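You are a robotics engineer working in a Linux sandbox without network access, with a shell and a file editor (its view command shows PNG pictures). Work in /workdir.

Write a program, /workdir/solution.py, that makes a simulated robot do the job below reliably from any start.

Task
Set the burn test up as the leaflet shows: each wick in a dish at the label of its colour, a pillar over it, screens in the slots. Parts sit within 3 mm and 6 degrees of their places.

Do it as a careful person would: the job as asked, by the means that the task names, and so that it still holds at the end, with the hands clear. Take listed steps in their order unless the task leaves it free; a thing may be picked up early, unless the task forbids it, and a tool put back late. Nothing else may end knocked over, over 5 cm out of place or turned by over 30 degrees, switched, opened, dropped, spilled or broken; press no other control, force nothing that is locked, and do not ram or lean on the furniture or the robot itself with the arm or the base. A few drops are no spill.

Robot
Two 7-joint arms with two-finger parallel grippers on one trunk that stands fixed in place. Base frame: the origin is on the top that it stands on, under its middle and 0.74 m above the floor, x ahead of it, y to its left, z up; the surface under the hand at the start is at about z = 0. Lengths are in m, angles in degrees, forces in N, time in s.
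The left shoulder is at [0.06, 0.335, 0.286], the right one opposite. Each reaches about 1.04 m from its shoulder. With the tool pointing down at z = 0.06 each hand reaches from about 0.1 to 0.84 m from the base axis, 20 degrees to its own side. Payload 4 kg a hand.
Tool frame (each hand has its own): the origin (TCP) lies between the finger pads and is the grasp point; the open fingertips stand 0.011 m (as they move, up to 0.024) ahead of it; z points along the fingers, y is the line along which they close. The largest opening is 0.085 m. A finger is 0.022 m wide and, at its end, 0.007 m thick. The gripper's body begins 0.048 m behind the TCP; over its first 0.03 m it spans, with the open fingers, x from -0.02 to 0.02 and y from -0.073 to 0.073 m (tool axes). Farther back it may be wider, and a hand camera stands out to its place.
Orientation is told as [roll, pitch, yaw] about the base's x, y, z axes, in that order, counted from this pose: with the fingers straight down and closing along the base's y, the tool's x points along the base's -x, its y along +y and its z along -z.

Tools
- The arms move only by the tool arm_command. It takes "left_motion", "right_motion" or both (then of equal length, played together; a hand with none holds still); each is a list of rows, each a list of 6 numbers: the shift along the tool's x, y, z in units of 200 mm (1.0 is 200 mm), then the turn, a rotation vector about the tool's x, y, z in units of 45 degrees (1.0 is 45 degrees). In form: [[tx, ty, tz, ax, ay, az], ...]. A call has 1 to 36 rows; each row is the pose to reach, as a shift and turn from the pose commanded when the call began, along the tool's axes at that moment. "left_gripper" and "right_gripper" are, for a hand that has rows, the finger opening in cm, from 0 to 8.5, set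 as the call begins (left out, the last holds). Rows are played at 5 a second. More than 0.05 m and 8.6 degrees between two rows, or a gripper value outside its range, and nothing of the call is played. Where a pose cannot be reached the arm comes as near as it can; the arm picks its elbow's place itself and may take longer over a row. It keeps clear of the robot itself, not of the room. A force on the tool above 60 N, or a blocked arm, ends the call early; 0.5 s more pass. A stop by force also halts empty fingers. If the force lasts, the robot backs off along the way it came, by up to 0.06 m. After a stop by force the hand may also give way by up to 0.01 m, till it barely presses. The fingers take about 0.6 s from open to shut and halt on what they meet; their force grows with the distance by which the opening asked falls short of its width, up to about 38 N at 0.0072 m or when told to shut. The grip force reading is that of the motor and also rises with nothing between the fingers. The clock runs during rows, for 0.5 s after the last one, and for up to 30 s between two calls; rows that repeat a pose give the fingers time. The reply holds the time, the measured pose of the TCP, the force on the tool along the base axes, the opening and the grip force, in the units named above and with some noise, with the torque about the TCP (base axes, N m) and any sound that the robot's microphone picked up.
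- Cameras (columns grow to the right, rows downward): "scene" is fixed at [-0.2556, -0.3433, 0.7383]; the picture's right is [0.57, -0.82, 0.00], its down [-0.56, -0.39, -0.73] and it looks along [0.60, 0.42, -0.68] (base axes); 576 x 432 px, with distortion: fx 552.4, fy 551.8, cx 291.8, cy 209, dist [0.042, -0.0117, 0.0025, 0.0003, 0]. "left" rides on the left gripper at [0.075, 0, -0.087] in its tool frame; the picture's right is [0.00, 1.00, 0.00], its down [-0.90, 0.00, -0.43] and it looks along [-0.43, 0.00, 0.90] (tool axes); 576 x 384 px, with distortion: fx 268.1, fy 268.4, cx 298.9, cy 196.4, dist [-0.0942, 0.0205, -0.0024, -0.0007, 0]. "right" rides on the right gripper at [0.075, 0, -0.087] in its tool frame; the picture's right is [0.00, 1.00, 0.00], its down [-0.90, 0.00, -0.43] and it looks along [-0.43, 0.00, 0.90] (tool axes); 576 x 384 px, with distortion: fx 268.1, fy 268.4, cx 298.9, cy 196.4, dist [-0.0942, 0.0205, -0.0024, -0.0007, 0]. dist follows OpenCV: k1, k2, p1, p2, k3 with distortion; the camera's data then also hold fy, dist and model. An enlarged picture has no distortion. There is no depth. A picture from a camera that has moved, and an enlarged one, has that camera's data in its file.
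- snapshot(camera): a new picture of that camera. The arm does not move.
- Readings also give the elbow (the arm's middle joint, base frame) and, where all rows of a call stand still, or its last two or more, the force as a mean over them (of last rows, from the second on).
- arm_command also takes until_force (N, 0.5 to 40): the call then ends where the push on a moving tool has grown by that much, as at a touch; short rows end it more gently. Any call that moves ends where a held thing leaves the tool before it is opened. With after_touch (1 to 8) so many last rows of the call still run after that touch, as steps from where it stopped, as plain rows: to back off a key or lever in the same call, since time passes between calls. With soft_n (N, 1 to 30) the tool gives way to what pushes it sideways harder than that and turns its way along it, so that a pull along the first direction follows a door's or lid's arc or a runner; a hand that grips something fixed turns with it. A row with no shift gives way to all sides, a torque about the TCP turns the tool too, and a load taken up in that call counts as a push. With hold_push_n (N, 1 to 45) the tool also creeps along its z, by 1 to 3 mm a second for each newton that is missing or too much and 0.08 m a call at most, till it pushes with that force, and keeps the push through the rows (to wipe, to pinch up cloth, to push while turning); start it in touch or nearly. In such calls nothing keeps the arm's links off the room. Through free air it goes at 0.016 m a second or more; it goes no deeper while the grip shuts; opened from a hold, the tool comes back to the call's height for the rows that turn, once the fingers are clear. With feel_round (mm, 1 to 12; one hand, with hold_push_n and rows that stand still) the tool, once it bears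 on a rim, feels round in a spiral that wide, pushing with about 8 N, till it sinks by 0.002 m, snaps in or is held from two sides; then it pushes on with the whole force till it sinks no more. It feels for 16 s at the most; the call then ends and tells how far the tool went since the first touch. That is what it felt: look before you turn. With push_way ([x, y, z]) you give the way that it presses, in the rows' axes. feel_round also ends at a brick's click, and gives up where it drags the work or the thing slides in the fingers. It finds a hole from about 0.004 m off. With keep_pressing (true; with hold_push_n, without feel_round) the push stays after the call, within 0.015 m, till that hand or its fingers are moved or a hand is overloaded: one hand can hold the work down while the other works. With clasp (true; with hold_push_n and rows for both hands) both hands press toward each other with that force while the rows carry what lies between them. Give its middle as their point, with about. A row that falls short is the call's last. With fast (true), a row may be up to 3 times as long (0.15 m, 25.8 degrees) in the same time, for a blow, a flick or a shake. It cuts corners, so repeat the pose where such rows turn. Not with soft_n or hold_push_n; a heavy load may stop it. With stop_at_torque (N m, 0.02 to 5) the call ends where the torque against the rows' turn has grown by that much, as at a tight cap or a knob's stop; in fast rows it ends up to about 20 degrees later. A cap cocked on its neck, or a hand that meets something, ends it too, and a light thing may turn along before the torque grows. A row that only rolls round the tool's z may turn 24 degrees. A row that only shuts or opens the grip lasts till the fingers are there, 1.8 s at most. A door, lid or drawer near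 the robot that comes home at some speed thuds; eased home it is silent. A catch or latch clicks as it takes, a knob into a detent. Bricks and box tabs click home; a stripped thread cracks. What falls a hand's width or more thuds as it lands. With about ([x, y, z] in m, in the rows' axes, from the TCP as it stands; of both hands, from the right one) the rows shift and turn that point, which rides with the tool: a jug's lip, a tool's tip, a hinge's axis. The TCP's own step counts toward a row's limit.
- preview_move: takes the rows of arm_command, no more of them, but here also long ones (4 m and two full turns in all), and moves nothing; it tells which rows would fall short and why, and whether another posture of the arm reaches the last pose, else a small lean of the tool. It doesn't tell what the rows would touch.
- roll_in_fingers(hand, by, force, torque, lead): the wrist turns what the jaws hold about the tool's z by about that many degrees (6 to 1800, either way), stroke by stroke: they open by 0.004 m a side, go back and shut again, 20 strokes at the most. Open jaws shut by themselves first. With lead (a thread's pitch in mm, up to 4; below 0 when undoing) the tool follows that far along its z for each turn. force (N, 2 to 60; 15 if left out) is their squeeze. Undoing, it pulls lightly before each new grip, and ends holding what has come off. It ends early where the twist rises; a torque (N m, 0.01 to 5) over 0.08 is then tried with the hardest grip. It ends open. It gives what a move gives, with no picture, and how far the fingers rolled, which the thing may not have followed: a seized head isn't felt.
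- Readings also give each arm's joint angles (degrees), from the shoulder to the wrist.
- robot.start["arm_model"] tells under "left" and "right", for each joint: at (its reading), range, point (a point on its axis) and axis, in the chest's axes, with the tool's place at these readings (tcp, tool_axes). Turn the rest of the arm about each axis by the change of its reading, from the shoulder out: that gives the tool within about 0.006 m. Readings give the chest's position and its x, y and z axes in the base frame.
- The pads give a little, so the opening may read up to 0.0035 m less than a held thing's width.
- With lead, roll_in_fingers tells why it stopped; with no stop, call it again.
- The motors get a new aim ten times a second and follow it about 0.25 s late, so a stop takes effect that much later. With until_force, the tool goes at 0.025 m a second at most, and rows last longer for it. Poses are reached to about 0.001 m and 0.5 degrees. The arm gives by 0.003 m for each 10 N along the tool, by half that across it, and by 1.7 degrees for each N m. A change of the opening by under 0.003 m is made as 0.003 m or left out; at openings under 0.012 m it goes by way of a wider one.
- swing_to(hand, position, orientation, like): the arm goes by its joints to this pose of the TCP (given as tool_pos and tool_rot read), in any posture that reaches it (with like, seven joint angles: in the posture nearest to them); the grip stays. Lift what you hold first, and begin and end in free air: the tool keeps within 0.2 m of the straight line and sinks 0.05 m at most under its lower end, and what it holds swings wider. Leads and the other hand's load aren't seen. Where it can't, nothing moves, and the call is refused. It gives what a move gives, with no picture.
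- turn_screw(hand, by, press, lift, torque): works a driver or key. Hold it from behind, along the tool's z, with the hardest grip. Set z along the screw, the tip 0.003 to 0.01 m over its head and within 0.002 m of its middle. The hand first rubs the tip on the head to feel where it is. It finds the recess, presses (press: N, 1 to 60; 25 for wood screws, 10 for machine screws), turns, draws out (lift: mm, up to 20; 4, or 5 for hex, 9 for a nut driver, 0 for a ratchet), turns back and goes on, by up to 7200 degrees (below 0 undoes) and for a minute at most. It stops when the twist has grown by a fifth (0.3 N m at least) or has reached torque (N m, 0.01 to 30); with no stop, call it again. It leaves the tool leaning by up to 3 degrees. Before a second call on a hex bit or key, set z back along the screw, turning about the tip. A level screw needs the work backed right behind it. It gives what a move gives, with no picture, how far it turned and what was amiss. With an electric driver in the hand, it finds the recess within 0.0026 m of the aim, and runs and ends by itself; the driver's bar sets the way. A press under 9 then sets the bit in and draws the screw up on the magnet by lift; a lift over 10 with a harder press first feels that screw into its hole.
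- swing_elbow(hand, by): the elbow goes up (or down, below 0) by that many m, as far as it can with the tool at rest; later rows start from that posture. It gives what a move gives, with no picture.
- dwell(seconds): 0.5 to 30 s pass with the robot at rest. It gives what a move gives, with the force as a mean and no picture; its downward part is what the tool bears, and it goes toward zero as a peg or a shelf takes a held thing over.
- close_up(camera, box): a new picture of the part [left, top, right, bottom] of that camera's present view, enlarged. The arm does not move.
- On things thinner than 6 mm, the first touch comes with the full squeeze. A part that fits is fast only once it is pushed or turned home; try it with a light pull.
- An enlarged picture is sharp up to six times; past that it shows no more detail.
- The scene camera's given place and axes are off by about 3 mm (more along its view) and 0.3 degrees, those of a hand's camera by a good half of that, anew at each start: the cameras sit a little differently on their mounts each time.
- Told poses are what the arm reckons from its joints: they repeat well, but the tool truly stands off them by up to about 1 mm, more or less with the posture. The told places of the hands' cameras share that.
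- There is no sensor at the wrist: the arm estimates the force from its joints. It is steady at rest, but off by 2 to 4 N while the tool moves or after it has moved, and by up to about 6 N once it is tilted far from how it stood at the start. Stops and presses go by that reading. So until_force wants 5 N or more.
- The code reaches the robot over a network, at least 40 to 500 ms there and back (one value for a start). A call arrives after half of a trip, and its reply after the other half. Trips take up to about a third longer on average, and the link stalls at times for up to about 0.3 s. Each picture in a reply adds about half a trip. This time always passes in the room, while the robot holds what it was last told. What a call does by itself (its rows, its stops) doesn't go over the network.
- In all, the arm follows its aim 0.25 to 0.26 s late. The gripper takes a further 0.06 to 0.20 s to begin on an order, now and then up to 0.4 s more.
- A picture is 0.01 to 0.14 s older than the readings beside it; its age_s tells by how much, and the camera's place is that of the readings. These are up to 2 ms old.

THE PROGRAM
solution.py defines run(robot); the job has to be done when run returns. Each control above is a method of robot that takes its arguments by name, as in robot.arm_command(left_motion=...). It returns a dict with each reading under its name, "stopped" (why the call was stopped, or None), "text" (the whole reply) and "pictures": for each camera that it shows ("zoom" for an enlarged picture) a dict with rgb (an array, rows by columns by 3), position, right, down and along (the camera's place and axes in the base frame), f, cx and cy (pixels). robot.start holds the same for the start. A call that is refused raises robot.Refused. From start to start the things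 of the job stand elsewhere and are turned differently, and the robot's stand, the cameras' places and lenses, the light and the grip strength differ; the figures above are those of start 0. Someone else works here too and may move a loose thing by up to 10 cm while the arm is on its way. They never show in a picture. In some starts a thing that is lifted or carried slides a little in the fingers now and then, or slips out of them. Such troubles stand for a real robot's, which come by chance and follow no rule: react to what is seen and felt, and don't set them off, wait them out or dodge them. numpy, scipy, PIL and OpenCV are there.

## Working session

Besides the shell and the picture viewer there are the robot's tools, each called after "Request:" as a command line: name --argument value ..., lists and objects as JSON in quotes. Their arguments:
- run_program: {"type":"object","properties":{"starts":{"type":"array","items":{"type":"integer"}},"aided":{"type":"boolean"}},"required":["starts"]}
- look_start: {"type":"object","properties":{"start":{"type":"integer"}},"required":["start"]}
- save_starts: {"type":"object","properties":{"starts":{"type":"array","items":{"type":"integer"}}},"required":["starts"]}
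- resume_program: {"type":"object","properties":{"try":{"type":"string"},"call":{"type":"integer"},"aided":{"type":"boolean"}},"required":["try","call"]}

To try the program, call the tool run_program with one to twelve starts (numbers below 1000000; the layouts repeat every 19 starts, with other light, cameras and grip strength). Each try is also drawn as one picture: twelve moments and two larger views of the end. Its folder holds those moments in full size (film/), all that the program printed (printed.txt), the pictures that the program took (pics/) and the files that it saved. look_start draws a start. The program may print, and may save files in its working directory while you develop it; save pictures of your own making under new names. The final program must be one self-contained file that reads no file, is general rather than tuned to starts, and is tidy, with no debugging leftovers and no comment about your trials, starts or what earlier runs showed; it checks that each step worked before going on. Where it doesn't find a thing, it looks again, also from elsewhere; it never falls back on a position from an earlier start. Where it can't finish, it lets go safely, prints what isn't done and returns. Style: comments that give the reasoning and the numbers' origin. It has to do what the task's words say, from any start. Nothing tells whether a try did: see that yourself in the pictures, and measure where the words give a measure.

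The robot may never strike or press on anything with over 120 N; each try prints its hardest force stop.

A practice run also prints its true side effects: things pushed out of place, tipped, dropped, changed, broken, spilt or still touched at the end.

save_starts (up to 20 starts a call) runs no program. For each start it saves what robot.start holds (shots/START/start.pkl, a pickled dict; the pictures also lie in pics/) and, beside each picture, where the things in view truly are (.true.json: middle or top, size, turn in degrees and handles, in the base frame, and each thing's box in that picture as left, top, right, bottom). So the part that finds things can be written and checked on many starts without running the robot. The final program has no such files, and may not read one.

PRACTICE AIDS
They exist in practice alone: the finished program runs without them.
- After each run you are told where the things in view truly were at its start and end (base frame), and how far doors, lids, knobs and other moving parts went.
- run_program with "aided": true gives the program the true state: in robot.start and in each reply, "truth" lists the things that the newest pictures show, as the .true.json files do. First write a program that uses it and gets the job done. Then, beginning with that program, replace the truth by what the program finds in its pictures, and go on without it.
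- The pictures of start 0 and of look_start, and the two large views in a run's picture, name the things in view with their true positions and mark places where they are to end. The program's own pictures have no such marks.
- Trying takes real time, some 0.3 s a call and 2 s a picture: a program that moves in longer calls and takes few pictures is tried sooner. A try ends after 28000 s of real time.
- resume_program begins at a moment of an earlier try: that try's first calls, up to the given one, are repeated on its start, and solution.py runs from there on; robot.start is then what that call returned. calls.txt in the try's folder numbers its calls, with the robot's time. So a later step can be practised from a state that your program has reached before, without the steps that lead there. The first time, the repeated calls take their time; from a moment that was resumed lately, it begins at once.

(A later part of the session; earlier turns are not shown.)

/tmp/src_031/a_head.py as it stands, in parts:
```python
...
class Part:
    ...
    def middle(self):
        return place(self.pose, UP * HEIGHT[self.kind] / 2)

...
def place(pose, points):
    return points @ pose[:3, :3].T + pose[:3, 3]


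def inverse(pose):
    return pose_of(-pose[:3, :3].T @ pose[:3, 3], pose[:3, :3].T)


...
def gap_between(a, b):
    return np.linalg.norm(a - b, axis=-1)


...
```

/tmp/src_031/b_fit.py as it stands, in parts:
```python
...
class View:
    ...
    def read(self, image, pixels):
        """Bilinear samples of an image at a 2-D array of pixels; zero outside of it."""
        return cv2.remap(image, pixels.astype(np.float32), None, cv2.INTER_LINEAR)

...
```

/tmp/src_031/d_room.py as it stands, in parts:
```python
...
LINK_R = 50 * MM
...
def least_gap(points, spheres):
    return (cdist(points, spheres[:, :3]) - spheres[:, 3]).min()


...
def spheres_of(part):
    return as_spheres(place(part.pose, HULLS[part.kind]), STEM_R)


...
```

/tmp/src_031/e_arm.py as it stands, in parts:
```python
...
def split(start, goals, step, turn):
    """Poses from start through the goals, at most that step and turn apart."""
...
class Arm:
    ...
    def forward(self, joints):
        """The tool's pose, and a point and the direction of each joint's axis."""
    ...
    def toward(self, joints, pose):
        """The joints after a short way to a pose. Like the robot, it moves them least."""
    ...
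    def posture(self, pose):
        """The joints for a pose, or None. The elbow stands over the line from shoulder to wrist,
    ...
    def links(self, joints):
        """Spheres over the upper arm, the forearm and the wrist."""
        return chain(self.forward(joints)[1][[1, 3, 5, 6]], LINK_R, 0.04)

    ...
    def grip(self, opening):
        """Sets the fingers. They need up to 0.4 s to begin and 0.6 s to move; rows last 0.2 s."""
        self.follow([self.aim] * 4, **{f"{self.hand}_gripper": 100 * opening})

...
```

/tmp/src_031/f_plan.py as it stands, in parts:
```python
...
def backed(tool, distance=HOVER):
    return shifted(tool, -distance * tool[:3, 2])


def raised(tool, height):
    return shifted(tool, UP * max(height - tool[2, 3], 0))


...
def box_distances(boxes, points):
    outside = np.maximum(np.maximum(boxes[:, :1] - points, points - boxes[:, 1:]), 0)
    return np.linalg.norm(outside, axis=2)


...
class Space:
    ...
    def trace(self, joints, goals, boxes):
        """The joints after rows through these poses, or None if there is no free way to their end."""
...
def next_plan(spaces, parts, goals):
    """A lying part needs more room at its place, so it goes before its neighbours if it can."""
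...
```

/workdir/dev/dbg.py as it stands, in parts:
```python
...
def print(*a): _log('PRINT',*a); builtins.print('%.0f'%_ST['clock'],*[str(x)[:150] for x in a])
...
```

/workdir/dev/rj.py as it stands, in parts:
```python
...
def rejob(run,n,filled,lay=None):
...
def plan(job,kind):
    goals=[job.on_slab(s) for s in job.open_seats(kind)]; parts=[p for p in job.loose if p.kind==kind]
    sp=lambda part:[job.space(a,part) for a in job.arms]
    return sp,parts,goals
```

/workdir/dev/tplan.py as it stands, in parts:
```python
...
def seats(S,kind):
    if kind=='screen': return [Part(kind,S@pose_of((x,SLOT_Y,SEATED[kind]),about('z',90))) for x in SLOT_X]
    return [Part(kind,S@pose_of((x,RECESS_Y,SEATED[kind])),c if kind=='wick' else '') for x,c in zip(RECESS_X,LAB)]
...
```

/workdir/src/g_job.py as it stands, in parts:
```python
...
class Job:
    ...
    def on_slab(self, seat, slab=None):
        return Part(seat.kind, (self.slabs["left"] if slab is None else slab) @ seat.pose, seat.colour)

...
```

View /workdir/view/a.png

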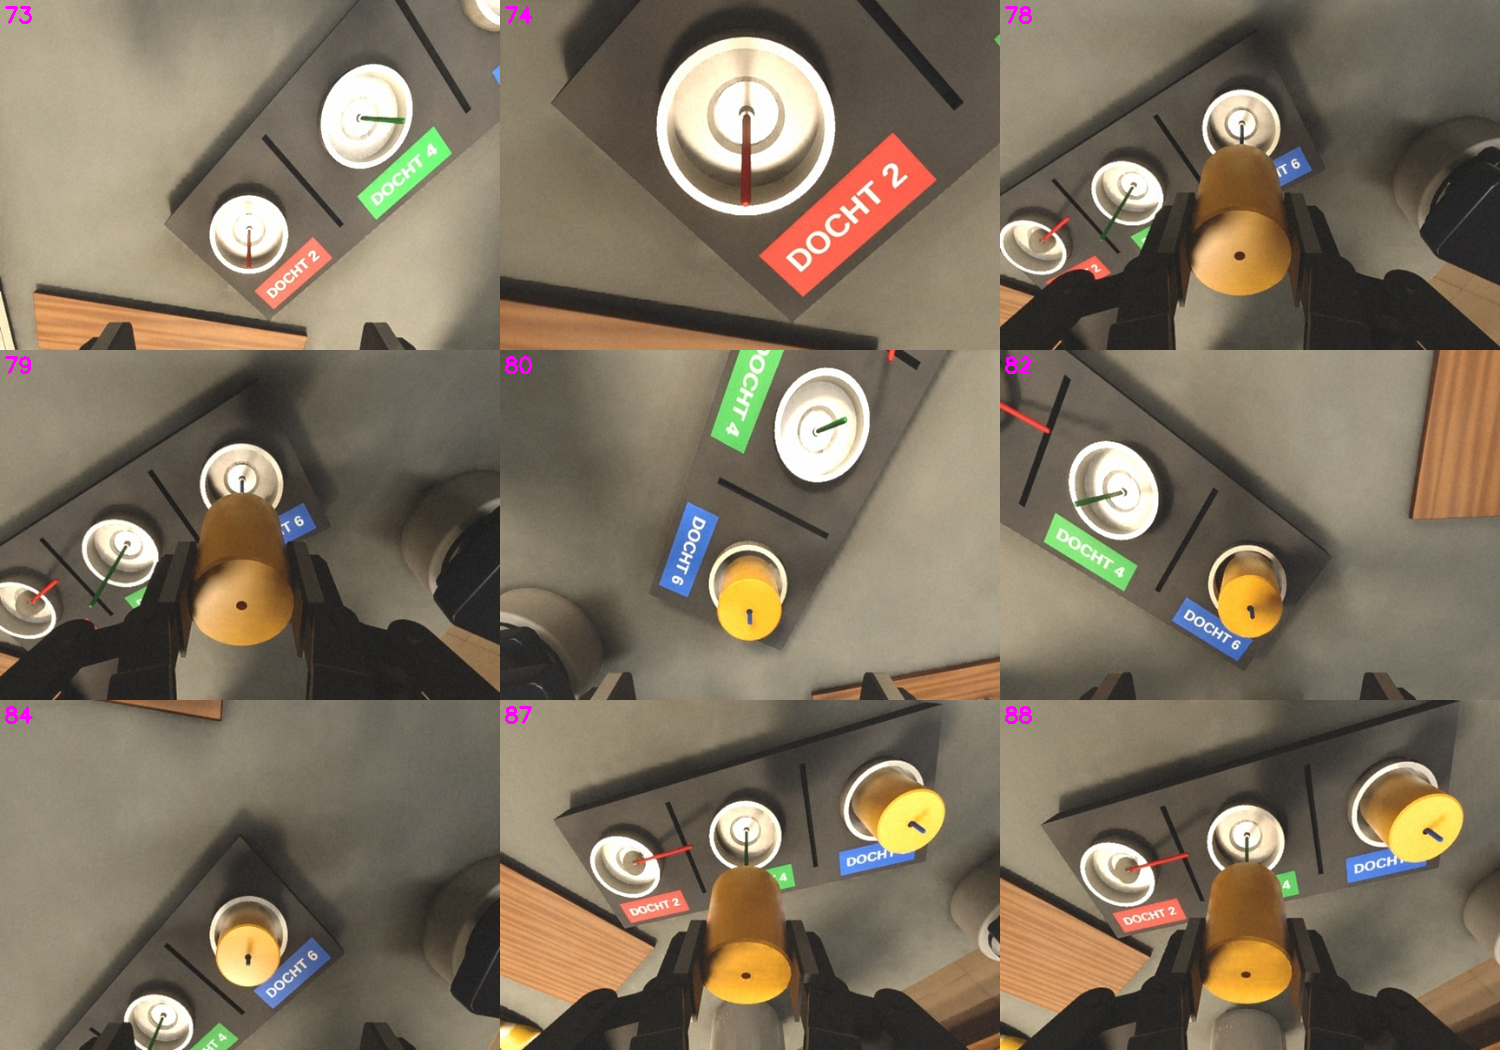

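```bash
cd /workdir; cat src/e_arm.py; cat src/f_plan.py
```

```text
# ---------------------------------------------------------------------------------------------
# An arm: a model of its joints, and the calls that move it
# ---------------------------------------------------------------------------------------------
# Joint angles within which rows are followed without the elbow swinging out: well inside the
# stated ranges, and 12 degrees or more from the straight wrist.
JOINT_LOW, JOINT_HIGH = np.array([-165, -115, -120, 22, -140, 10, -142]), np.array([165, 115, 120, 143, 140, 110, 142])
SWIVELS = (0, 15, -15, 30, -30, 45, -45, 60, -60)
PARKS = {"left": (0.33, 0.52, 0.36), "right": (0.36, -0.30, 0.36)}  # where one hand waits while the other works
OPEN = 85 * MM
WIDE_BOX = [110, 0, 488, 252]  # all of a hand camera's view that lies ahead of the fingers


class Trouble(Exception):
    """A step did not work. The job looks at the table again and goes on from what it finds."""


def split(start, goals, step, turn):
    """Poses from start through the goals, at most that step and turn apart."""
    poses = []
    for a, b in itertools.pairwise([start, *goals]):
        twist = np.append(b[:3, 3] - a[:3, 3], Rotation.from_matrix(b[:3, :3] @ a[:3, :3].T).as_rotvec())
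        count = int(max(np.linalg.norm(twist[:3]) / step, turn_between(a, b) / turn)) + 1
        poses += [twisted(a, twist * (i + 1) / count, a[:3, 3]) for i in range(count)]
    return poses


def upright_tool(position, heading=0):
    """The fingers straight down, and the camera on the side of that heading."""
    return pose_of(position, about("z", heading + 180) @ TOOL_DOWN)


class Arm:
    def __init__(self, robot, hand):
        self.robot, self.hand = robot, hand
        start, model = robot.start, robot.start["arm_model"][hand]
        chest = pose_of(start["chest position"], np.transpose(start["chest axes"]))
        self.model_at, self.model_points = np.array(model["at"]), place(chest, np.array(model["point"]))
        self.model_axes = unit(np.array(model["axis"]) @ chest[:3, :3].T)
        self.model_tool = chest @ pose_of(model["tcp"], with_axes(model["tool_axes"]))
        self.read(start)
        self.aim, self.park = self.tool, upright_tool(PARKS[hand])
        self.lens = start["pictures"][hand]
        self.eye, self.mount = inverse(self.tool) @ camera_of(self.lens), np.eye(4)

    def read(self, reply):
        turn = Rotation.from_euler("xyz", reply[f"{self.hand}_tool_rot"], degrees=True).as_matrix()
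        self.tool = pose_of(reply[f"{self.hand}_tool_pos"], turn @ TOOL_DOWN)
        self.joints, self.gap = np.array(reply[f"{self.hand}_joint angles"]), reply[f"{self.hand}_finger_gap"]

    # The model
    def forward(self, joints):
        """The tool's pose, and a point and the direction of each joint's axis."""
        moved, points, axes = np.eye(4), [], []
        for point, axis, angle in zip(self.model_points, self.model_axes, np.radians(joints - self.model_at)):
            points.append(place(moved, point))
            axes.append(moved[:3, :3] @ axis)
            turn = cv2.Rodrigues(axis * angle)[0]
            moved = moved @ pose_of(point - turn @ point, turn)
        return moved @ self.model_tool, np.array(points), np.array(axes)

    def toward(self, joints, pose):
        """The joints after a short way to a pose. Like the robot, it moves them least."""
        for _ in range(2):
            tool, points, axes = self.forward(joints)
            slopes = np.hstack([np.cross(axes, tool[:3, 3] - points), axes])
            miss = np.append(pose[:3, 3] - tool[:3, 3], cv2.Rodrigues(pose[:3, :3] @ tool[:3, :3].T)[0])
            joints = joints + np.degrees(slopes @ np.linalg.solve(slopes.T @ slopes + 1e-6 * np.eye(6), miss))
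        return joints

    def posture(self, pose):
        """The joints for a pose, or None. The elbow stands over the line from shoulder to wrist,
        or is swung about it by as little as brings all joints into their ranges."""
        shoulder, elbow, wrist = self.model_points[[1, 3, 5]]
        upper, fore = gap_between(shoulder, elbow), gap_between(elbow, wrist)
        reach = pose[:3, 3] - gap_between(wrist, self.model_tool[:3, 3]) * pose[:3, 2] - shoulder
        bend = np.arccos(np.clip((reach @ reach - upper ** 2 - fore ** 2) / (2 * upper * fore), -1, 1))
        at_shoulder = np.arctan2(fore * np.sin(bend), upper + fore * np.cos(bend))
        pitch = np.arctan2(np.hypot(*reach[:2]), reach[2]) - at_shoulder
        swung = Rotation.from_rotvec(np.outer(SWIVELS, unit(reach)), degrees=True)
        upper_arm = swung * Rotation.from_euler("ZY", [np.arctan2(reach[1], reach[0]), pitch])
        hand = (upper_arm * Rotation.from_euler("y", bend)).inv() * Rotation.from_matrix(pose[:3, :3] * [-1, -1, 1])
        # Of the two ways to turn the shoulder, take the one with the upper arm less rolled.
        first = upper_arm.as_euler("ZYZ", degrees=True)
        first = np.where(np.abs(first[:, 2:]) > 90, first * [1, -1, 1] + [180, 0, 180], first)
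        angles = np.column_stack([first, np.full(len(first), np.degrees(bend)), hand.as_euler("ZYZ", degrees=True)])
        # The two arms are mirror images, so their rolling joints count opposite ways.
        side = -self.model_axes[0, 2]
        for joints in (angles * [-side, 1, side, 1, side, 1, side] + 180) % 360 - 180:
            if self.allows(joints, 5):
                return self.toward(joints, pose)
        return None

    @staticmethod
    def allows(joints, margin=0):
        return np.all((joints > JOINT_LOW + margin) & (joints < JOINT_HIGH - margin))

    def links(self, joints):
        """Spheres over the upper arm, the forearm and the wrist."""
        return chain(self.forward(joints)[1][[1, 3, 5, 6]], LINK_R, 0.04)

    def column(self):
        return chain([self.model_points[0] * [1, 1, 0], self.model_points[1]], LINK_R + 5 * MM, 0.03)

    def spheres(self, tool):
        """What the other arm has to keep off while this one's tool is at that pose."""
        joints = self.joints if tool is self.tool else self.posture(tool)
        hand = as_spheres(place(tool, box_points(hand_boxes(OPEN, OPEN))), 10 * MM)
        return np.vstack([self.column(), self.links(joints), hand])

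    @property
    def parked(self):
        return gap_between(self.tool[:3, 3], self.park[:3, 3]) < 0.01

    # The robot
    def follow(self, goals, step=0.035, turn=7.0, **options):
        """Moves the tool through poses in straight lines. Returns why it was stopped, or None."""
        poses, stopped = split(self.aim, goals, step, turn), None
        while poses and not stopped:
            batch, poses = poses[:36], poses[36:]
            rows = [np.append(way[:3, 3] / 0.2, Rotation.from_matrix(way[:3, :3]).as_rotvec(degrees=True) / 45).tolist()
                    for way in inverse(self.aim) @ batch]
            reply = self.robot.arm_command(**{f"{self.hand}_motion": rows}, **options)
            self.read(reply)
            # Rows count from the pose last commanded, unless the arm did not get there.
            stopped, self.aim = reply["stopped"], batch[-1]
            # A touch of 14 N, the hardest that is asked for, bends the arm by about half of this.
            off = gap_between(self.tool[:3, 3], self.aim[:3, 3]) > 8 * MM or turn_between(self.tool, self.aim) > 4
            if off and not stopped:
                stopped = "it fell short"
            if stopped:
                self.aim = self.tool
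        return stopped

    def move(self, goals, **options):
        stopped = self.follow(goals, **options)
        if stopped:
            raise Trouble(f"the {self.hand} arm was stopped: {stopped}")

    def grip(self, opening):
        """Sets the fingers. They need up to 0.4 s to begin and 0.6 s to move; rows last 0.2 s."""
        self.follow([self.aim] * 4, **{f"{self.hand}_gripper": 100 * opening})

    def swing(self, pose, like):
        turn = Rotation.from_matrix(pose[:3, :3] @ TOOL_DOWN).as_euler("xyz", degrees=True)
        reply = self.robot.swing_to(hand=self.hand, position=pose[:3, 3].tolist(), orientation=turn.tolist(),
                                    like=like.tolist())
        self.read(reply)
        self.aim = self.tool if reply["stopped"] else pose
        if reply["stopped"]:
            raise Trouble(f"the {self.hand} arm was stopped: {reply['stopped']}")

    def look(self, points=None):
        """An enlarged picture that holds these points, or the wide one."""
        box = WIDE_BOX
        if points is not None:
            local = place(inverse(self.tool @ self.eye), points)
            pixels = self.lens["f"] * local[:, :2] / np.maximum(local[:, 2:], 0.02) + [self.lens["cx"], self.lens["cy"]]
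            size = np.array(self.lens["rgb"].shape[1::-1])
            # Enlarging by over six adds nothing.
            half = size / 2 * np.clip(np.max((np.ptp(pixels, axis=0) + 16) / size), 1 / 6, 0.8)
            middle = np.clip((pixels.min(axis=0) + pixels.max(axis=0)) / 2, half, size - half)
            box = np.rint([*(middle - half), *(middle + half)]).astype(int).tolist()
        picture = self.robot.close_up(camera=self.hand, box=box)["pictures"]["zoom"]
        return View(picture, self.hand, camera_of(picture) @ inverse(self.eye), self.gap, self.mount)


# ---------------------------------------------------------------------------------------------
# Planning how a part gets to its place
# ---------------------------------------------------------------------------------------------
@dataclass
class Grip:
    """Openings: to go round the part, to hold it, and the part's width. lowest is the height of the
    pads' lowest corner over the part's foot, for a standing and for a lying part."""
    wide: float
    shut: float
    width: float
    lowest: tuple

    @property
    def boxes(self):
        return hand_boxes(self.width, self.wide)


# 7 mm to each side leaves room for errors; 4 mm under the width squeezes with about 20 N. The pads
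# stay 1.5 mm over the slab with a dish and 6 mm over the dish with a pillar. A wick or a screen is
# held by its top 25 to 30 mm; a lying wick nearer to its tab, where the stem is clear of the ground.
GRIPS = {"dish": Grip(68 * MM, 50 * MM, 54 * MM, (10.5 * MM, 10.5 * MM)),
         "wick": Grip(18 * MM, 0, 2.7 * MM, (44 * MM, 23 * MM)),
         "pillar": Grip(52 * MM, 34 * MM, 38 * MM, (26 * MM, 19 * MM)),
         "screen": Grip(18 * MM, 0, 3 * MM, (65 * MM, 65 * MM))}
# A fallen screen is taken by its long edges, a little below its middle: its top stays free.
EDGE_GRIP = Grip(OPEN, 70 * MM, 80 * MM, (25 * MM, 25 * MM))
HOVER = 50 * MM  # this far back along the tool, the camera has the part in the middle of its picture
WITHDRAWN = 120 * MM  # this far back, a level hand rises clear of one that has taken over its screen
SWING_HEIGHTS = (0.16, 0.22, 0.28, 0.34)  # the lowest clears all parts, the highest the leaflet too
# The height of what a part's foot has to pass on its way in: the slab, the dish's rim, the wick's tip.
ENTRY = {"dish": SLAB_TOP, "wick": SEATED["dish"] + HEIGHT["dish"], "pillar": SEATED["wick"] + HEIGHT["wick"]}
FLOOR = 1 * MM  # kept under the fingertips
# Kept round each box of the hand (pads, finger backs, knuckles, links, twice; the body) and the arm.
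BOX_MARGINS, LINK_MARGIN = np.array([0.5, 0.5, 2, 3] * 2 + [6] * len(BODY_BOXES)) * MM, 12 * MM
BOX_GRID = np.array(list(itertools.product((0, 0.5, 1), repeat=3)))
TIPS = [0, 1, 4, 5]


def grip_of(part):
    return EDGE_GRIP if part.fallen else GRIPS[part.kind]


def lies(pose):
    """Whether a part lies flat. A wick that has toppled in its dish leans on the rim at 70 degrees."""
    return tilt_of(pose) > 80


def backed(tool, distance=HOVER):
    return shifted(tool, -distance * tool[:3, 2])


def raised(tool, height):
    return shifted(tool, UP * max(height - tool[2, 3], 0))


def spun(part):
    """The poses that look the same, as the part is round or, a screen, alike on both sides and at
    both ends. Those of a round part begin with one that has its y level."""
    if part.kind == "screen":
        end_for_end = [part.pose @ pose_of(UP * HEIGHT["screen"], about("x", 180))] if part.fallen else []
        return [pose @ pose_of(turn=about("z", spin)) for pose in [part.pose, *end_for_end] for spin in (0, 180)]
    first = np.degrees(np.arctan2(part.pose[2, 1], part.pose[2, 0]))
    return [part.pose @ pose_of(turn=about("z", spin)) for spin in first + np.arange(0, 360, 15)]


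def corner_first(target, depth, inset=4 * MM, lean=12):
    """A screen that leans in its plane, with its corner on the camera's side that deep in the slot
    and that far from where it ends up. At 12 degrees the other corner is 17 mm higher."""
    corner = np.array([-HALF["screen"], 0, 0])
    shift = [inset, 0, SLAB_TOP - SEATED["screen"] - depth]
    return target @ pose_of(corner + shift, about("y", -lean)) @ pose_of(-corner)


def poised(kind, target):
    """A part 5 mm over the first thing that it has to pass on its way to the target."""
    if kind == "screen":
        return corner_first(target, -5 * MM)
    return shifted(target, (ENTRY[kind] + 5 * MM - SEATED[kind]) * UP)


def hand_boxes(shut, wide):
    return np.concatenate([finger_boxes(shut, wide), BODY_BOXES])


def box_points(boxes):
    return boxes[:, :1] + BOX_GRID * np.diff(boxes, axis=1)


def box_distances(boxes, points):
    outside = np.maximum(np.maximum(boxes[:, :1] - points, points - boxes[:, 1:]), 0)
    return np.linalg.norm(outside, axis=2)


def grasp_of(room, part, pose, lean):
    """The tool's pose in the frame of the part, spun to that pose, or None.
    The fingers close along the part's y, or level across a fallen screen. The tool leans by lean
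    about that line, and the part's axis runs through the end of the pads."""
    grip, up = grip_of(part), pose[2, :3]
    tip, turn = tip_of(grip.width), TOOL_DOWN @ about("y", -lean)
    if part.fallen:
        turn = about("z", 90) @ turn
        turn = least_turn(turn[:, 1], turn[:, 1] - (turn[:, 1] @ up) * up) @ turn
    # Leaning by over 60 degrees, or with one finger above the other, the hand would be in the table.
    rise = up - (up @ turn[:, 1]) * turn[:, 1]
    if angle_between(turn[:, 2], -up) > 60 or np.linalg.norm(rise) < 0.9:
        return None
    square_end = grip.lowest[int(lies(pose))] + PAD_HALF * (abs(turn[2, 0]) + abs(turn[2, 2]))
    if tilt_of(pose) > 135:  # it stands on its head
        square_end = HEIGHT[part.kind] - square_end
    grasp = pose_of(square_end * UP - (tip - PAD_HALF) * turn[:, 2], turn)
    lines = np.arange(0, HEIGHT[part.kind], 0.5 * MM)[None, :, None] * UP
    if part.fallen:
        lines = lines + np.array([-1, 1])[:, None, None] * [HALF["screen"], 0, 0]
        grasp = shifted(grasp, -up * HALF["screen"] * abs(up[0]))  # down to its lower edge
    # Where the ground is in the way, the tool rises in the plane of the pads.
    pads = box_points(grip.boxes[TIPS])
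    grasp = shifted(grasp, rise / (rise @ rise) * max(FLOOR - room.clearance(place(pose @ grasp, pads)).min(), 0))
    # A grip on under 6 mm of the part's length would be a hinge. What is seen up to 1.5 mm beyond
    # fingertips on the ground is still in reach. But pads that get less than 2.5 mm past the middle
    # of a stem or an edge only hold it if their ends lie along it.
    across, _, ahead = np.moveaxis(place(inverse(grasp), lines), -1, 0)
    held = (np.abs(across) < PAD_HALF) & (ahead < tip + 1.5 * MM) & (ahead > tip - 38 * MM)
    firm = held.sum(axis=1).min() * 0.5 * MM >= 6 * MM and (abs(lean) == 90 or tip - ahead[held].min() > 2.5 * MM)
    return grasp if firm else None


def lean_cost(lean):
    return (lean / 60) ** 2 + abs(lean) / 120


@dataclass
class Plan:
    """source and target are the part's poses, spun so that the same grasp fits both."""
    arm: Arm
    part: Part
    goal: Part
    lean: float
    source: np.ndarray
    target: np.ndarray
    grasp: np.ndarray
    cost: float
    carry: list = None
    onward: "Plan" = None  # of the other hand, if it takes the part over at the target

    @property
    def grip(self):
        return grip_of(self.part)


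class Space:
    """The room with all that stands in it, as one arm has to mind it. other holds the spheres of the other arm."""

    def __init__(self, room, arm, other, parts):
        self.room, self.arm, self.parts = room, arm, parts
        self.things = np.vstack([POST, other, *map(spheres_of, parts)])
        self.near_hand = np.vstack([self.things, arm.column()])

    def spare(self, tool, joints, boxes):
        """The least clearance of hand and arm beyond their margins."""
        to_room = self.room.clearance(place(tool, box_points(boxes))).min(axis=1) - BOX_MARGINS
        # Fingertips are meant to come close to the ground.
        to_room[TIPS] = np.where(to_room[TIPS] > 0, 1, to_room[TIPS])
        local = place(inverse(tool), self.near_hand[:, :3])
        near = gap_between(local, -0.08 * UP) < 0.16 + self.near_hand[:, 3]
        to_things = (box_distances(boxes, local[near]) - self.near_hand[near, 3]).min(axis=1, initial=1) - BOX_MARGINS
        links = self.arm.links(joints)[:, :3]
        to_links = min(self.room.clearance(links).min(), least_gap(links, self.things))
        return min(to_room.min(), to_things.min(), to_links - LINK_R - LINK_MARGIN)

    def load_spare(self, kind, pose):
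        """The least clearance of a carried part."""
        points = place(pose, HULLS[kind])
        return min(self.room.clearance(points).min(), least_gap(points, self.near_hand))

    def cost(self, tool, boxes):
        """How awkward a pose is: a tight fit weighs most, then joints near their ends, then lean."""
        joints = self.arm.posture(tool)
        spare = -1 if joints is None else self.spare(tool, joints, boxes)
        if spare < 0:
            return np.inf
        strain = np.sum(((2 * joints - JOINT_LOW - JOINT_HIGH) / (JOINT_HIGH - JOINT_LOW)) ** 6)
        return (4 * max(1 - spare / (12 * MM), 0) ** 2 + strain + (abs(joints[2]) + 0.2 * abs(joints[6])) / 180
                + lean_cost(angle_between(tool[:3, 2], -UP)))

    def trace(self, joints, goals, boxes):
        """The joints after rows through these poses, or None if there is no free way to their end."""
        if joints is None:
            return None
        for pose in split(self.arm.forward(joints)[0], goals, 0.015, 8):
            joints = self.arm.toward(joints, pose)
            if not self.arm.allows(joints) or self.spare(pose, joints, boxes) < 0:
                return None
        return joints

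    def carry(self, plan, height):
        """Poses that lift the part to that height and take it, level, over its target, or None.
        They follow an even turn of all joints, which keeps them inside their ranges."""
        def levelled(tool):
            return shifted(tool, UP * (height - place(tool @ inverse(plan.grasp), HULLS[plan.part.kind])[:, 2].min()))

        ends = [self.arm.posture(levelled(pose @ plan.grasp)) for pose in (plan.source, plan.target)]
        if any(joints is None for joints in ends):
            return None
        count = int(np.abs(ends[1] - ends[0]).max() / 4) + 2
        poses = [levelled(self.arm.forward(joints)[0]) for joints in np.linspace(*ends, count)]
        # 16 mm allows for a part that has slid down or turned a little in the fingers.
        way = split(poses[0] @ inverse(plan.grasp), poses @ inverse(plan.grasp), 10 * MM, 6)
        free = all(self.load_spare(plan.part.kind, pose) > 16 * MM for pose in reversed(way))
        return poses if free else None

    def route(self, goal):
        """How the open hand gets to a pose: it rises to start, swings to end with the joints like,
        and comes down. Returns these three for the lowest way that is free, or None."""
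        arm, boxes, shares = self.arm, hand_boxes(OPEN, OPEN), np.linspace(0, 1, 21)[1:]
        for first, second in sorted(itertools.product(SWING_HEIGHTS, repeat=2), key=sum):
            start, end = raised(arm.aim, first), raised(goal, second)
            like, risen = arm.posture(end), arm.joints
            if like is None or self.trace(like, [goal], boxes) is None:
                continue
            for pose in split(arm.tool, [start], 0.03, 10):
                risen = arm.toward(risen, pose)
            # A swing turns all joints evenly, but only roughly so: midway it gets 15 mm more room.
            if all(self.spare(arm.forward(joints)[0], joints, boxes) > 60 * MM * share * (1 - share)
                   for share, joints in zip(shares, risen + shares[:, None] * (like - risen))):
                return start, end, like
        return None

    def rehearse(self, plan):
        """Whether the whole move is free; it takes the lowest way, as what slips then falls least."""
        kind, pick, put = plan.part.kind, plan.source @ plan.grasp, plan.target @ plan.grasp
        boxes, opened = plan.grip.boxes, hand_boxes(plan.grip.wide, OPEN)
        first = self.arm.posture(raised(backed(pick), SWING_HEIGHTS[0]))
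        holding = self.trace(self.trace(first, [backed(pick)], opened), [pick], boxes)
        heights = np.array([45, 60, 80, 105, 130, 160, 200]) * MM
        if kind == "pillar" and plan.part.middle[2] > SLAB_TOP + HALF[kind]:  # it may hide a wick
            heights = heights[heights > ENTRY[kind]]
        for height in heights if holding is not None else []:
            plan.carry = self.carry(plan, height)
            if plan.carry:
                way = [*plan.carry, poised(kind, plan.target) @ plan.grasp, put, backed(put)]
                let_go = self.trace(holding, way, boxes)
                if self.trace(let_go, [raised(backed(put), SWING_HEIGHTS[0])], opened) is not None:
                    return self.route(backed(pick)) is not None
        return False


def best_plan(spaces, parts, goals):
    """The least awkward way to take one of the parts to a goal of its colour, or None.
    spaces(part) gives each arm's Space without that part."""
    def least_cost(option):
        part, lean = option
        at_goal = min(lean_cost(abs(lean) - tilt_of(goal.pose)) for goal in goals)
        return lean_cost(abs(lean) - tilt_of(part.pose)) + at_goal

    def cheapest(options):
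        return sorted(options, key=lambda option: option[0])[:3]

    best, best_cost = None, np.inf
    for part, lean in sorted(itertools.product(parts, range(-170, 181, 10)), key=least_cost):
        # Joints and clearances always add 0.3 or more to what the lean costs.
        if least_cost((part, lean)) + 0.3 >= best_cost:
            break
        # Leaning the other way, the shut fingers would hide a thin part's foot from the camera.
        if lean < 0 and part.kind in ("wick", "screen") and not (part.fallen or lies(goals[0].pose)):
            continue
        boxes = grip_of(part).boxes
        for space in spaces(part):
            grasps = [(source, grasp_of(space.room, part, source, lean)) for source in spun(part)]
            picks = cheapest((space.cost(source @ grasp, boxes), source, grasp)
                             for source, grasp in grasps if grasp is not None)
            if not picks or picks[0][0] + 0.3 >= best_cost:
                continue
            puts = cheapest((space.cost(target @ picks[0][2], boxes), goal, target)
                            for goal in goals if goal.colour == part.colour for target in spun(goal))
            for (pick_cost, source, grasp), (put_cost, goal, target) in itertools.product(picks, puts):
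                plan = Plan(space.arm, part, goal, lean, source, target, grasp, pick_cost + put_cost)
                if plan.cost < best_cost and space.rehearse(plan):
                    best, best_cost = plan, plan.cost
    return best


def free_spots(space):
    """Up to five points with the most free ground round them."""
    heights = space.room.heights
    cells = cell_point(*np.indices(PLAN_SHAPE), heights)
    taken = (heights > BOARD_TOP) | (space.room.clearance(cells + 5 * MM * UP) < 0)
    taken[cell_of(space.near_hand[space.near_hand[:, 2] < 0.15])] = True
    flat = ~grown(heights != ndimage.maximum_filter(heights, 3), 50 * MM)
    # Both arms reach well to between 0.25 and 0.5 m from the robot's middle.
    handy = flat & (cells[..., 0] > 0.15) & (np.abs(np.linalg.norm(cells[..., :2], axis=-1) - 0.38) < 0.13)
    free = ndimage.distance_transform_edt(~taken) * CELL * handy
    for _ in range(5):
        spot = cells[np.unravel_index(np.argmax(free), PLAN_SHAPE)]
        if free.max() < 50 * MM:
            return
        free[gap_between(cells, spot) < 0.12] = 0
        yield spot


def stations(space, part):
    """For each free spot, the poses in which a round part could be put by there, upright or lying."""
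    slope = LYING_WICK_SLOPE if part.kind == "wick" else 0
    axes = [UP, *unit(about("z", np.arange(0, 360, 45))[:, :, 0] - slope * UP)]
    for spot in free_spots(space):
        poses = [pose_of(spot, least_turn(UP, axis)) for axis in axes]
        poses = [shifted(pose, UP * (spot[2] - place(pose, HULLS[part.kind])[:, 2].min())) for pose in poses]
        yield [space.room.rested(Part(part.kind, pose, part.colour)) for pose in poses]


def just_over(station):
    """The goal for a station: 1 mm higher, so that fingers which reach down to the ground at the
    source have room there too. The last bit is felt."""
    return Part(station.kind, shifted(station.pose, MM * UP), station.colour)


def roundabout_plan(spaces, part, goals):
    """A first move to a station from which the part can go to a goal, at once or else by way of a
    second station; or None."""
    if not best_plan(spaces, [part], [part]):
        return None  # it can't even be lifted
    around = spaces(part)
    spots = list(stations(around[0], part))
    handy = []
    for _ in range(2):
        for choices in spots:
            onward = [best_plan(lambda _: around, [station], goals) for station in choices if station not in handy]
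            for second in sorted(filter(None, onward), key=lambda plan: plan.cost):
                first = best_plan(spaces, [part], [just_over(second.part)])
                if first:
                    return first
                handy.append(second.part)
        if not handy:
            break
        goals = [just_over(station) for station in handy]
    return None


def relay_plan(spaces, part, goals):
    """Held upright by its edges, a fallen screen has the hand level, and there is no room for that
    at the slab. So one hand holds it up over free ground and the other takes it over by its faces."""
    around = spaces(part)
    for height, spot, (giver, taker) in itertools.product((0.06, 0.13), free_spots(around[0]), (around, around[::-1])):
        choices = [Part(part.kind, pose_of(spot + height * UP, about("z", heading))) for heading in range(0, 180, 30)]
        first = best_plan(lambda _: [giver], [part], choices)
        second = first and best_plan(lambda _: [taker], [first.goal], goals)
        if second:
            holding = first.target @ first.grasp
            beside = Space(taker.room, taker.arm, giver.arm.spheres(holding), taker.parts)
            withdraws = giver.cost(backed(holding, WITHDRAWN), EDGE_GRIP.boxes) < np.inf
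            if withdraws and beside.route(second.source @ second.grasp):
                first.onward = second
                return first
    return None


def aside_plan(spaces, part):
    """A move to any station, or None."""
    plans = (best_plan(spaces, [part], list(map(just_over, choices))) for choices in stations(spaces(part)[0], part))
    return next(filter(None, plans), None)


def next_plan(spaces, parts, goals):
    """A lying part needs more room at its place, so it goes before its neighbours if it can."""
    relays = (relay_plan(spaces, part, goals) for part in parts if part.fallen)
    plan = next(filter(None, relays), None)
    for lying in (True, False):
        group = [part for part in parts if lies(part.pose) == lying and not part.fallen]
        detours = (roundabout_plan(spaces, part, goals) for part in group if part.kind != "screen")
        plan = plan or best_plan(spaces, group, goals) or next(filter(None, detours), None)
    return plan
```

```bash
cd /workdir; cat dev/rj.py; sed -n 140,230p src/a_head.py; ls runs/031_start94 runs/031_start94/film
```

```text
# rebuild a Job from a run
exec(open('/workdir/dev/tv.py').read())
class FR: Refused=RuntimeError
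def rejob(run,n,filled,lay=None):
    s=int(run.split('start')[1])%19
    r=FR(); r.start=pickle.load(open(f'/workdir/shots/{s}/start.pkl','rb')); job=Job(r)
    for a in job.arms: a.tool=a.aim=a.park; a.joints=a.posture(a.park)
    V=looks(run,True); st=pickle.load(open(f'/workdir/runs/{run}/state{n}.pkl','rb')); st1=pickle.load(open(sorted(__import__('glob').glob(f'/workdir/runs/{run}/state?.pkl'))[0],'rb'))
    sw=[v for v in V if v.s['tag']=='sweep']; job.sweeps=[sw[i:i+12] for i in range(0,len(sw),12)]; job.V=V
    job.slabs=st['slabs']; job.room=Room(sw[:12],st1['slabs']['left'],[a.column() for a in job.arms]); job.outline=slab_outline(LAB)
    job.room.furnish(job.slabs['left'],[Part(*p) for p in st1['loose']])
    job.loose=[Part(*p) for p in st['loose']]; job.room.furnish(job.slabs['left'],job.loose)
    job.seats=[Part(kind,pose_of((x,RECESS_Y,SEATED[kind])),c if kind=='wick' else '') for kind in ('dish','wick','pillar') for x,c in zip(RECESS_X,LAB)]
    job.seats+=[Part('screen',pose_of((x,SLOT_Y,SEATED['screen']),about('z',90))) for x in SLOT_X]
    job.filled={job.seats[i] for i in filled}
    return job
def plan(job,kind):
    goals=[job.on_slab(s) for s in job.open_seats(kind)]; parts=[p for p in job.loose if p.kind==kind]
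    sp=lambda part:[job.space(a,part) for a in job.arms]
    return sp,parts,goals


def corners(low, high):
    return np.stack(np.meshgrid(*zip(low, high), indexing="ij"), -1).reshape(-1, 3)


# ---------------------------------------------------------------------------------------------
# The hand, as boxes in the tool frame (measured in pictures of the other hand)
# ---------------------------------------------------------------------------------------------
PAD_HALF = 11 * MM
TOOL_DOWN = np.diag([-1.0, 1.0, -1.0])  # the tool's axes at roll, pitch and yaw 0


def tip_of(gap):
    """How far the fingertips stand ahead of the TCP: they swing on a 57 mm link, which gives the
    stated 11 mm when open and 24 mm when shut."""
    return 24.2 * MM - 57 * MM * (1 - np.sqrt(1 - ((gap / 2 - 6 * MM) / (57 * MM)) ** 2))


def finger_boxes(shut, wide):
    """The room that pads, finger backs, knuckles and links take between two openings."""
    inner, outer, tip, back = shut / 2 / MM, wide / 2 / MM, tip_of(shut) / MM, tip_of(wide) / MM
    boxes = np.array([[[-11, inner, back - 38], [11, outer + 7, tip]],
                      [[-8, inner + 7, back - 44], [8, outer + 13, tip - 6]],
                      [[-14, inner, back - 58], [14, outer + 32, tip - 42]],
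                      [[-20, 0, -85], [20, 67, tip - 58]]]) * MM
    mirrored = boxes.copy()
    mirrored[:, :, 1] = -boxes[:, ::-1, 1]
    return np.concatenate([boxes, mirrored])


# Palm, body, cable box, camera and the vision module behind it.
BODY_BOXES = np.array([[[-20, -42, -100], [20, 42, -48]], [[-38, -38, -150], [38, 38, -95]],
                       [[-56, -14, -125], [-29, 14, -82]], [[30, -15, -135], [100, 15, -82]],
                       [[35, -47, -175], [82, 47, -135]]]) * MM
runs/031_start94:
calls.txt
film
film.png
log.txt
looks.pkl
pics
printed.txt
solution.py
state1.pkl
state2.pkl

runs/031_start94/film:
00_0s.png
01_32s.png
02_79s.png
03_141s.png
04_181s.png
05_258s.png
06_339s.png
07_468s.png
08_596s.png
09_745s.png
10_1050s.png
11_1118s.png
```

```bash
cd /workdir; sed -n 229,240p runs/031_start94/calls.txt | cut -c1-200; cat > /tmp/e94.py <<'E'
exec(open('/workdir/dev/rj.py').read())
np.set_printoptions(suppress=True,precision=1,linewidth=200)
job=rejob('031_start94',1,range(6)); job.loose=[p for p in job.loose if p.kind in('pillar','screen')]
sp,parts,goals=plan(job,'pillar')
p=next_plan(sp,parts,goals); print(p.arm.hand,p.lean,p.goal.middle*1000,p.cost,len(p.carry))
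space=job.space(p.arm,p.part); arm=p.arm
red=min((job.on_slab(s) for s in job.seats[3:6]),key=lambda q:gap_between(q.middle[:2],np.array([.299,.197]))); S=spheres_of(red); print(S*1000)
def rep(j,tag=''):
    tool,pts,ax=arm.forward(j); L=arm.links(j)
    local=place(inverse(tool),S[:,:3]); dh=(box_distances(p.grip.boxes,local)-S[:,3]).min()
    print(tag,j.round(),'tool',tool[:3,3]*1000,'elbow',pts[3]*1000,'wrist',pts[5]*1000,'link gap %.0f hand gap %.0f'%(1000*(least_gap(L[:,:3],S)-LINK_R),dh*1000))
pick=p.source@p.grasp; put=p.target@p.grasp
j=arm.posture(raised(backed(pick),0.16)); j=space.trace(j,[backed(pick),pick],p.grip.boxes)
for k,pose in enumerate(split(pick,[*p.carry,put,backed(put)],0.015,8)):
    j=arm.toward(j,pose)
    if k%6==0: rep(j)
rep(j)
for q in ([53,77,78,125,-23,73,-100],[52,87,69,122,-34,70,-102],[53,83,72,116,-30,78,-106],[55,73,82,117,-18,83,-103]): rep(np.array(q,float),'real')
a=np.array([55,73,82,117,-18,83,-103.]); b=np.array([65,30,-2,90,1,60,-8.])
for s in np.linspace(0,1,8): rep(a+s*(b-a),'swing')
print(LINK_R)
E
python3 /tmp/e94.py
```

```text
229 522.7 s arm_command
230 530.6 s arm_command
231 535.2 s arm_command
232 536.2 s arm_command
233 538.7 s arm_command
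234 540.5 s arm_command
235 542.0 s arm_command
236 543.8 s arm_command
237 543.9 s close_up
238 546.1 s arm_command
239 551.7 s swing_to
240 553.2 s arm_command
left -60 [174. 430.  27.] 3.2659150150489706 44
[[295.5 187.6  19.    1.4]
 [300.7 187.2  19.    1.4]
 [305.3 189.4  19.    1.4]
 [308.3 193.7  19.    1.4]
 [308.7 198.8  19.    1.4]
 [306.5 203.5  19.    1.4]
 [302.2 206.5  19.    1.4]
 [297.1 206.9  19.    1.4]
 [292.4 204.7  19.    1.4]
 [289.4 200.4  19.    1.4]
 [289.  195.3  19.    1.4]
 [291.2 190.6  19.    1.4]
 [298.9 197.1  19.    1.4]
 [298.9 197.1  23.9   1.4]
 [298.9 197.1  28.7   1.4]
 [298.9 197.1  33.6   1.4]
 [298.9 197.1  38.4   1.4]
 [298.9 197.1  43.3   1.4]
 [298.9 197.1  48.1   1.4]
 [298.9 197.1  53.    1.4]
 [298.9 197.1  57.9   1.4]
 [298.9 197.1  62.7   1.4]
 [298.9 197.1  67.6   1.4]
 [298.9 197.1  72.4   1.4]
 [298.9 197.1  77.3   1.4]
 [298.9 197.1  82.1   1.4]
 [298.9 197.1  87.    1.4]]
 [100.  48.   6.  98.  52.  36.  34.] tool [ 162.9 -218.    47.2] elbow [ 11.3  20.9 567.1] wrist [   5.5 -154.2  306. ] link gap 283 hand gap 359
 [97. 41.  3. 97. 47. 44. 40.] tool [ 174.2 -210.1  114.3] elbow [ 32.1  57.5 605.1] wrist [  14.1 -154.   373.1] link gap 283 hand gap 359
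 [94. 40.  7. 98. 41. 47. 31.] tool [ 236.8 -158.2  114.7] elbow [ 48.1  58.7 607.2] wrist [  66.4 -150.2  372.9] link gap 283 hand gap 304
 [ 91.  40.  12. 100.  36.  50.  21.] tool [288.7 -99.3 114.8] elbow [ 62.   58.3 607. ] wrist [ 117.5 -140.   369.4] link gap 283 hand gap 253
 [ 88.  41.  17. 102.  32.  52.  11.] tool [329.  -35.7 114.7] elbow [ 74.6  55.6 604.4] wrist [ 166.7 -123.7  363.1] link gap 260 hand gap 204
 [ 86.  42.  23. 104.  27.  54.   0.] tool [357.2  30.2 114.6] elbow [ 87.   50.6 599.2] wrist [ 213.1 -101.6  354.7] link gap 215 hand gap 149
 [ 83.  43.  29. 106.  23.  55. -11.] tool [373.6  96.  115.3] elbow [ 99.9  43.6 591.4] wrist [256.  -74.5 345.3] link gap 173 hand gap 101
 [ 81.  45.  35. 108.  18.  56. -21.] tool [378.7 159.4 116.4] elbow [114.1  34.7 580.6] wrist [294.8 -42.7 335.2] link gap 137 hand gap 66
 [ 78.  48.  41. 111.  14.  58. -32.] tool [373.6 218.4 118.2] elbow [130.1  24.8 566.8] wrist [328.9  -7.2 325.3] link gap 109 hand gap 49
 [ 76.  51.  47. 113.   9.  59. -42.] tool [359.6 271.4 120.4] elbow [148.6  14.4 549.6] wrist [358.   31.3 315.7] link gap 90 hand gap 44
 [ 73.  54.  52. 115.   4.  60. -52.] tool [338.5 317.  122.6] elbow [169.9   4.8 529.1] wrist [381.8  72.1 306.8] link gap 83 hand gap 63
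 [ 69.  59.  59. 117.  -3.  62. -63.] tool [307.4 360.1 124.8] elbow [198.5  -4.  500.9] wrist [402.8 121.6 297.5] link gap 88 hand gap 76
 [ 61.  67.  69. 121. -13.  67. -82.] tool [246.2 406.6 125.3] elbow [255.4  -8.  442.6] wrist [421.4 207.  284.1] link gap 113 hand gap 108
 [  53.   77.   78.  125.  -23.   73. -101.] tool [187.7 422.1 119.9] elbow [316.5   8.9 375.8] wrist [419.8 288.2 274.8] link gap 142 hand gap 138
 [  51.   85.   68.  123.  -33.   69. -103.] tool [187.7 422.1  40.9] elbow [332.3  10.6 314.8] wrist [419.8 288.2 195.8] link gap 102 hand gap 116
 [  52.   82.   71.  116.  -29.   78. -106.] tool [225.2 400.4  65.9] elbow [323.8   6.  335.5] wrist [457.3 266.5 220.8] link gap 103 hand gap 103
real [  53.   77.   78.  125.  -23.   73. -100.] tool [186.7 422.1 119.8] elbow [315.9   7.9 374.3] wrist [418.3 288.3 275.4] link gap 142 hand gap 138
real [  52.   87.   69.  122.  -34.   70. -102.] tool [191.9 424.9  39.8] elbow [326.3   4.7 301.8] wrist [421.5 283.4 191.6] link gap 100 hand gap 116
real [  53.   83.   72.  116.  -30.   78. -106.] tool [228.1 398.5  63.7] elbow [319.6   2.  331. ] wrist [457.1 262.7 221.4] link gap 100 hand gap 101
real [  55.   73.   82.  117.  -18.   83. -103.] tool [226.6 399.  159.6] elbow [300.8   5.3 402.7] wrist [456.5 264.9 317.6] link gap 153 hand gap 144
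swing [  55.   73.   82.  117.  -18.   83. -103.] tool [226.6 399.  159.6] elbow [300.8   5.3 402.7] wrist [456.5 264.9 317.6] link gap 153 hand gap 144
swing [ 56.  67.  70. 113. -15.  80. -89.] tool [257.3 377.6 136.7] elbow [283.2  11.1 445.6] wrist [467.7 220.5 300.5] link gap 123 hand gap 109
swing [ 58.  61.  58. 109. -13.  76. -76.] tool [288.9 337.1 111.4] elbow [263.7  21.6 486.9] wrist [468.1 163.  294.1] link gap 92 hand gap 68
swing [ 59.  55.  46. 105. -10.  73. -62.] tool [315.8 274.9  90.4] elbow [242.7  36.9 525.9] wrist [455.2  97.3 302.1] link gap 78 hand gap 48
swing [ 61.  48.  34. 102.  -7.  70. -49.] tool [331.6 191.8  81.1] elbow [220.7  56.7 562.3] wrist [427.3  29.6 326.7] link gap 102 hand gap 15
swing [ 62.  42.  22.  98.  -4.  67. -35.] tool [329.5  92.9  90.6] elbow [198.2  81.  595.5] wrist [383.6 -32.6 368.3] link gap 164 hand gap 65
swing [ 64.  36.  10.  94.  -2.  63. -22.] tool [304.1 -12.5 124.1] elbow [175.7 109.5 624.9] wrist [324.7 -82.  425. ] link gap 247 hand gap 171
swing [65. 30. -2. 90.  1. 60. -8.] tool [ 252.  -112.2  183.8] elbow [153.6 141.9 650.3] wrist [ 252.8 -111.9  493.3] link gap 284 hand gap 288
0.05
```

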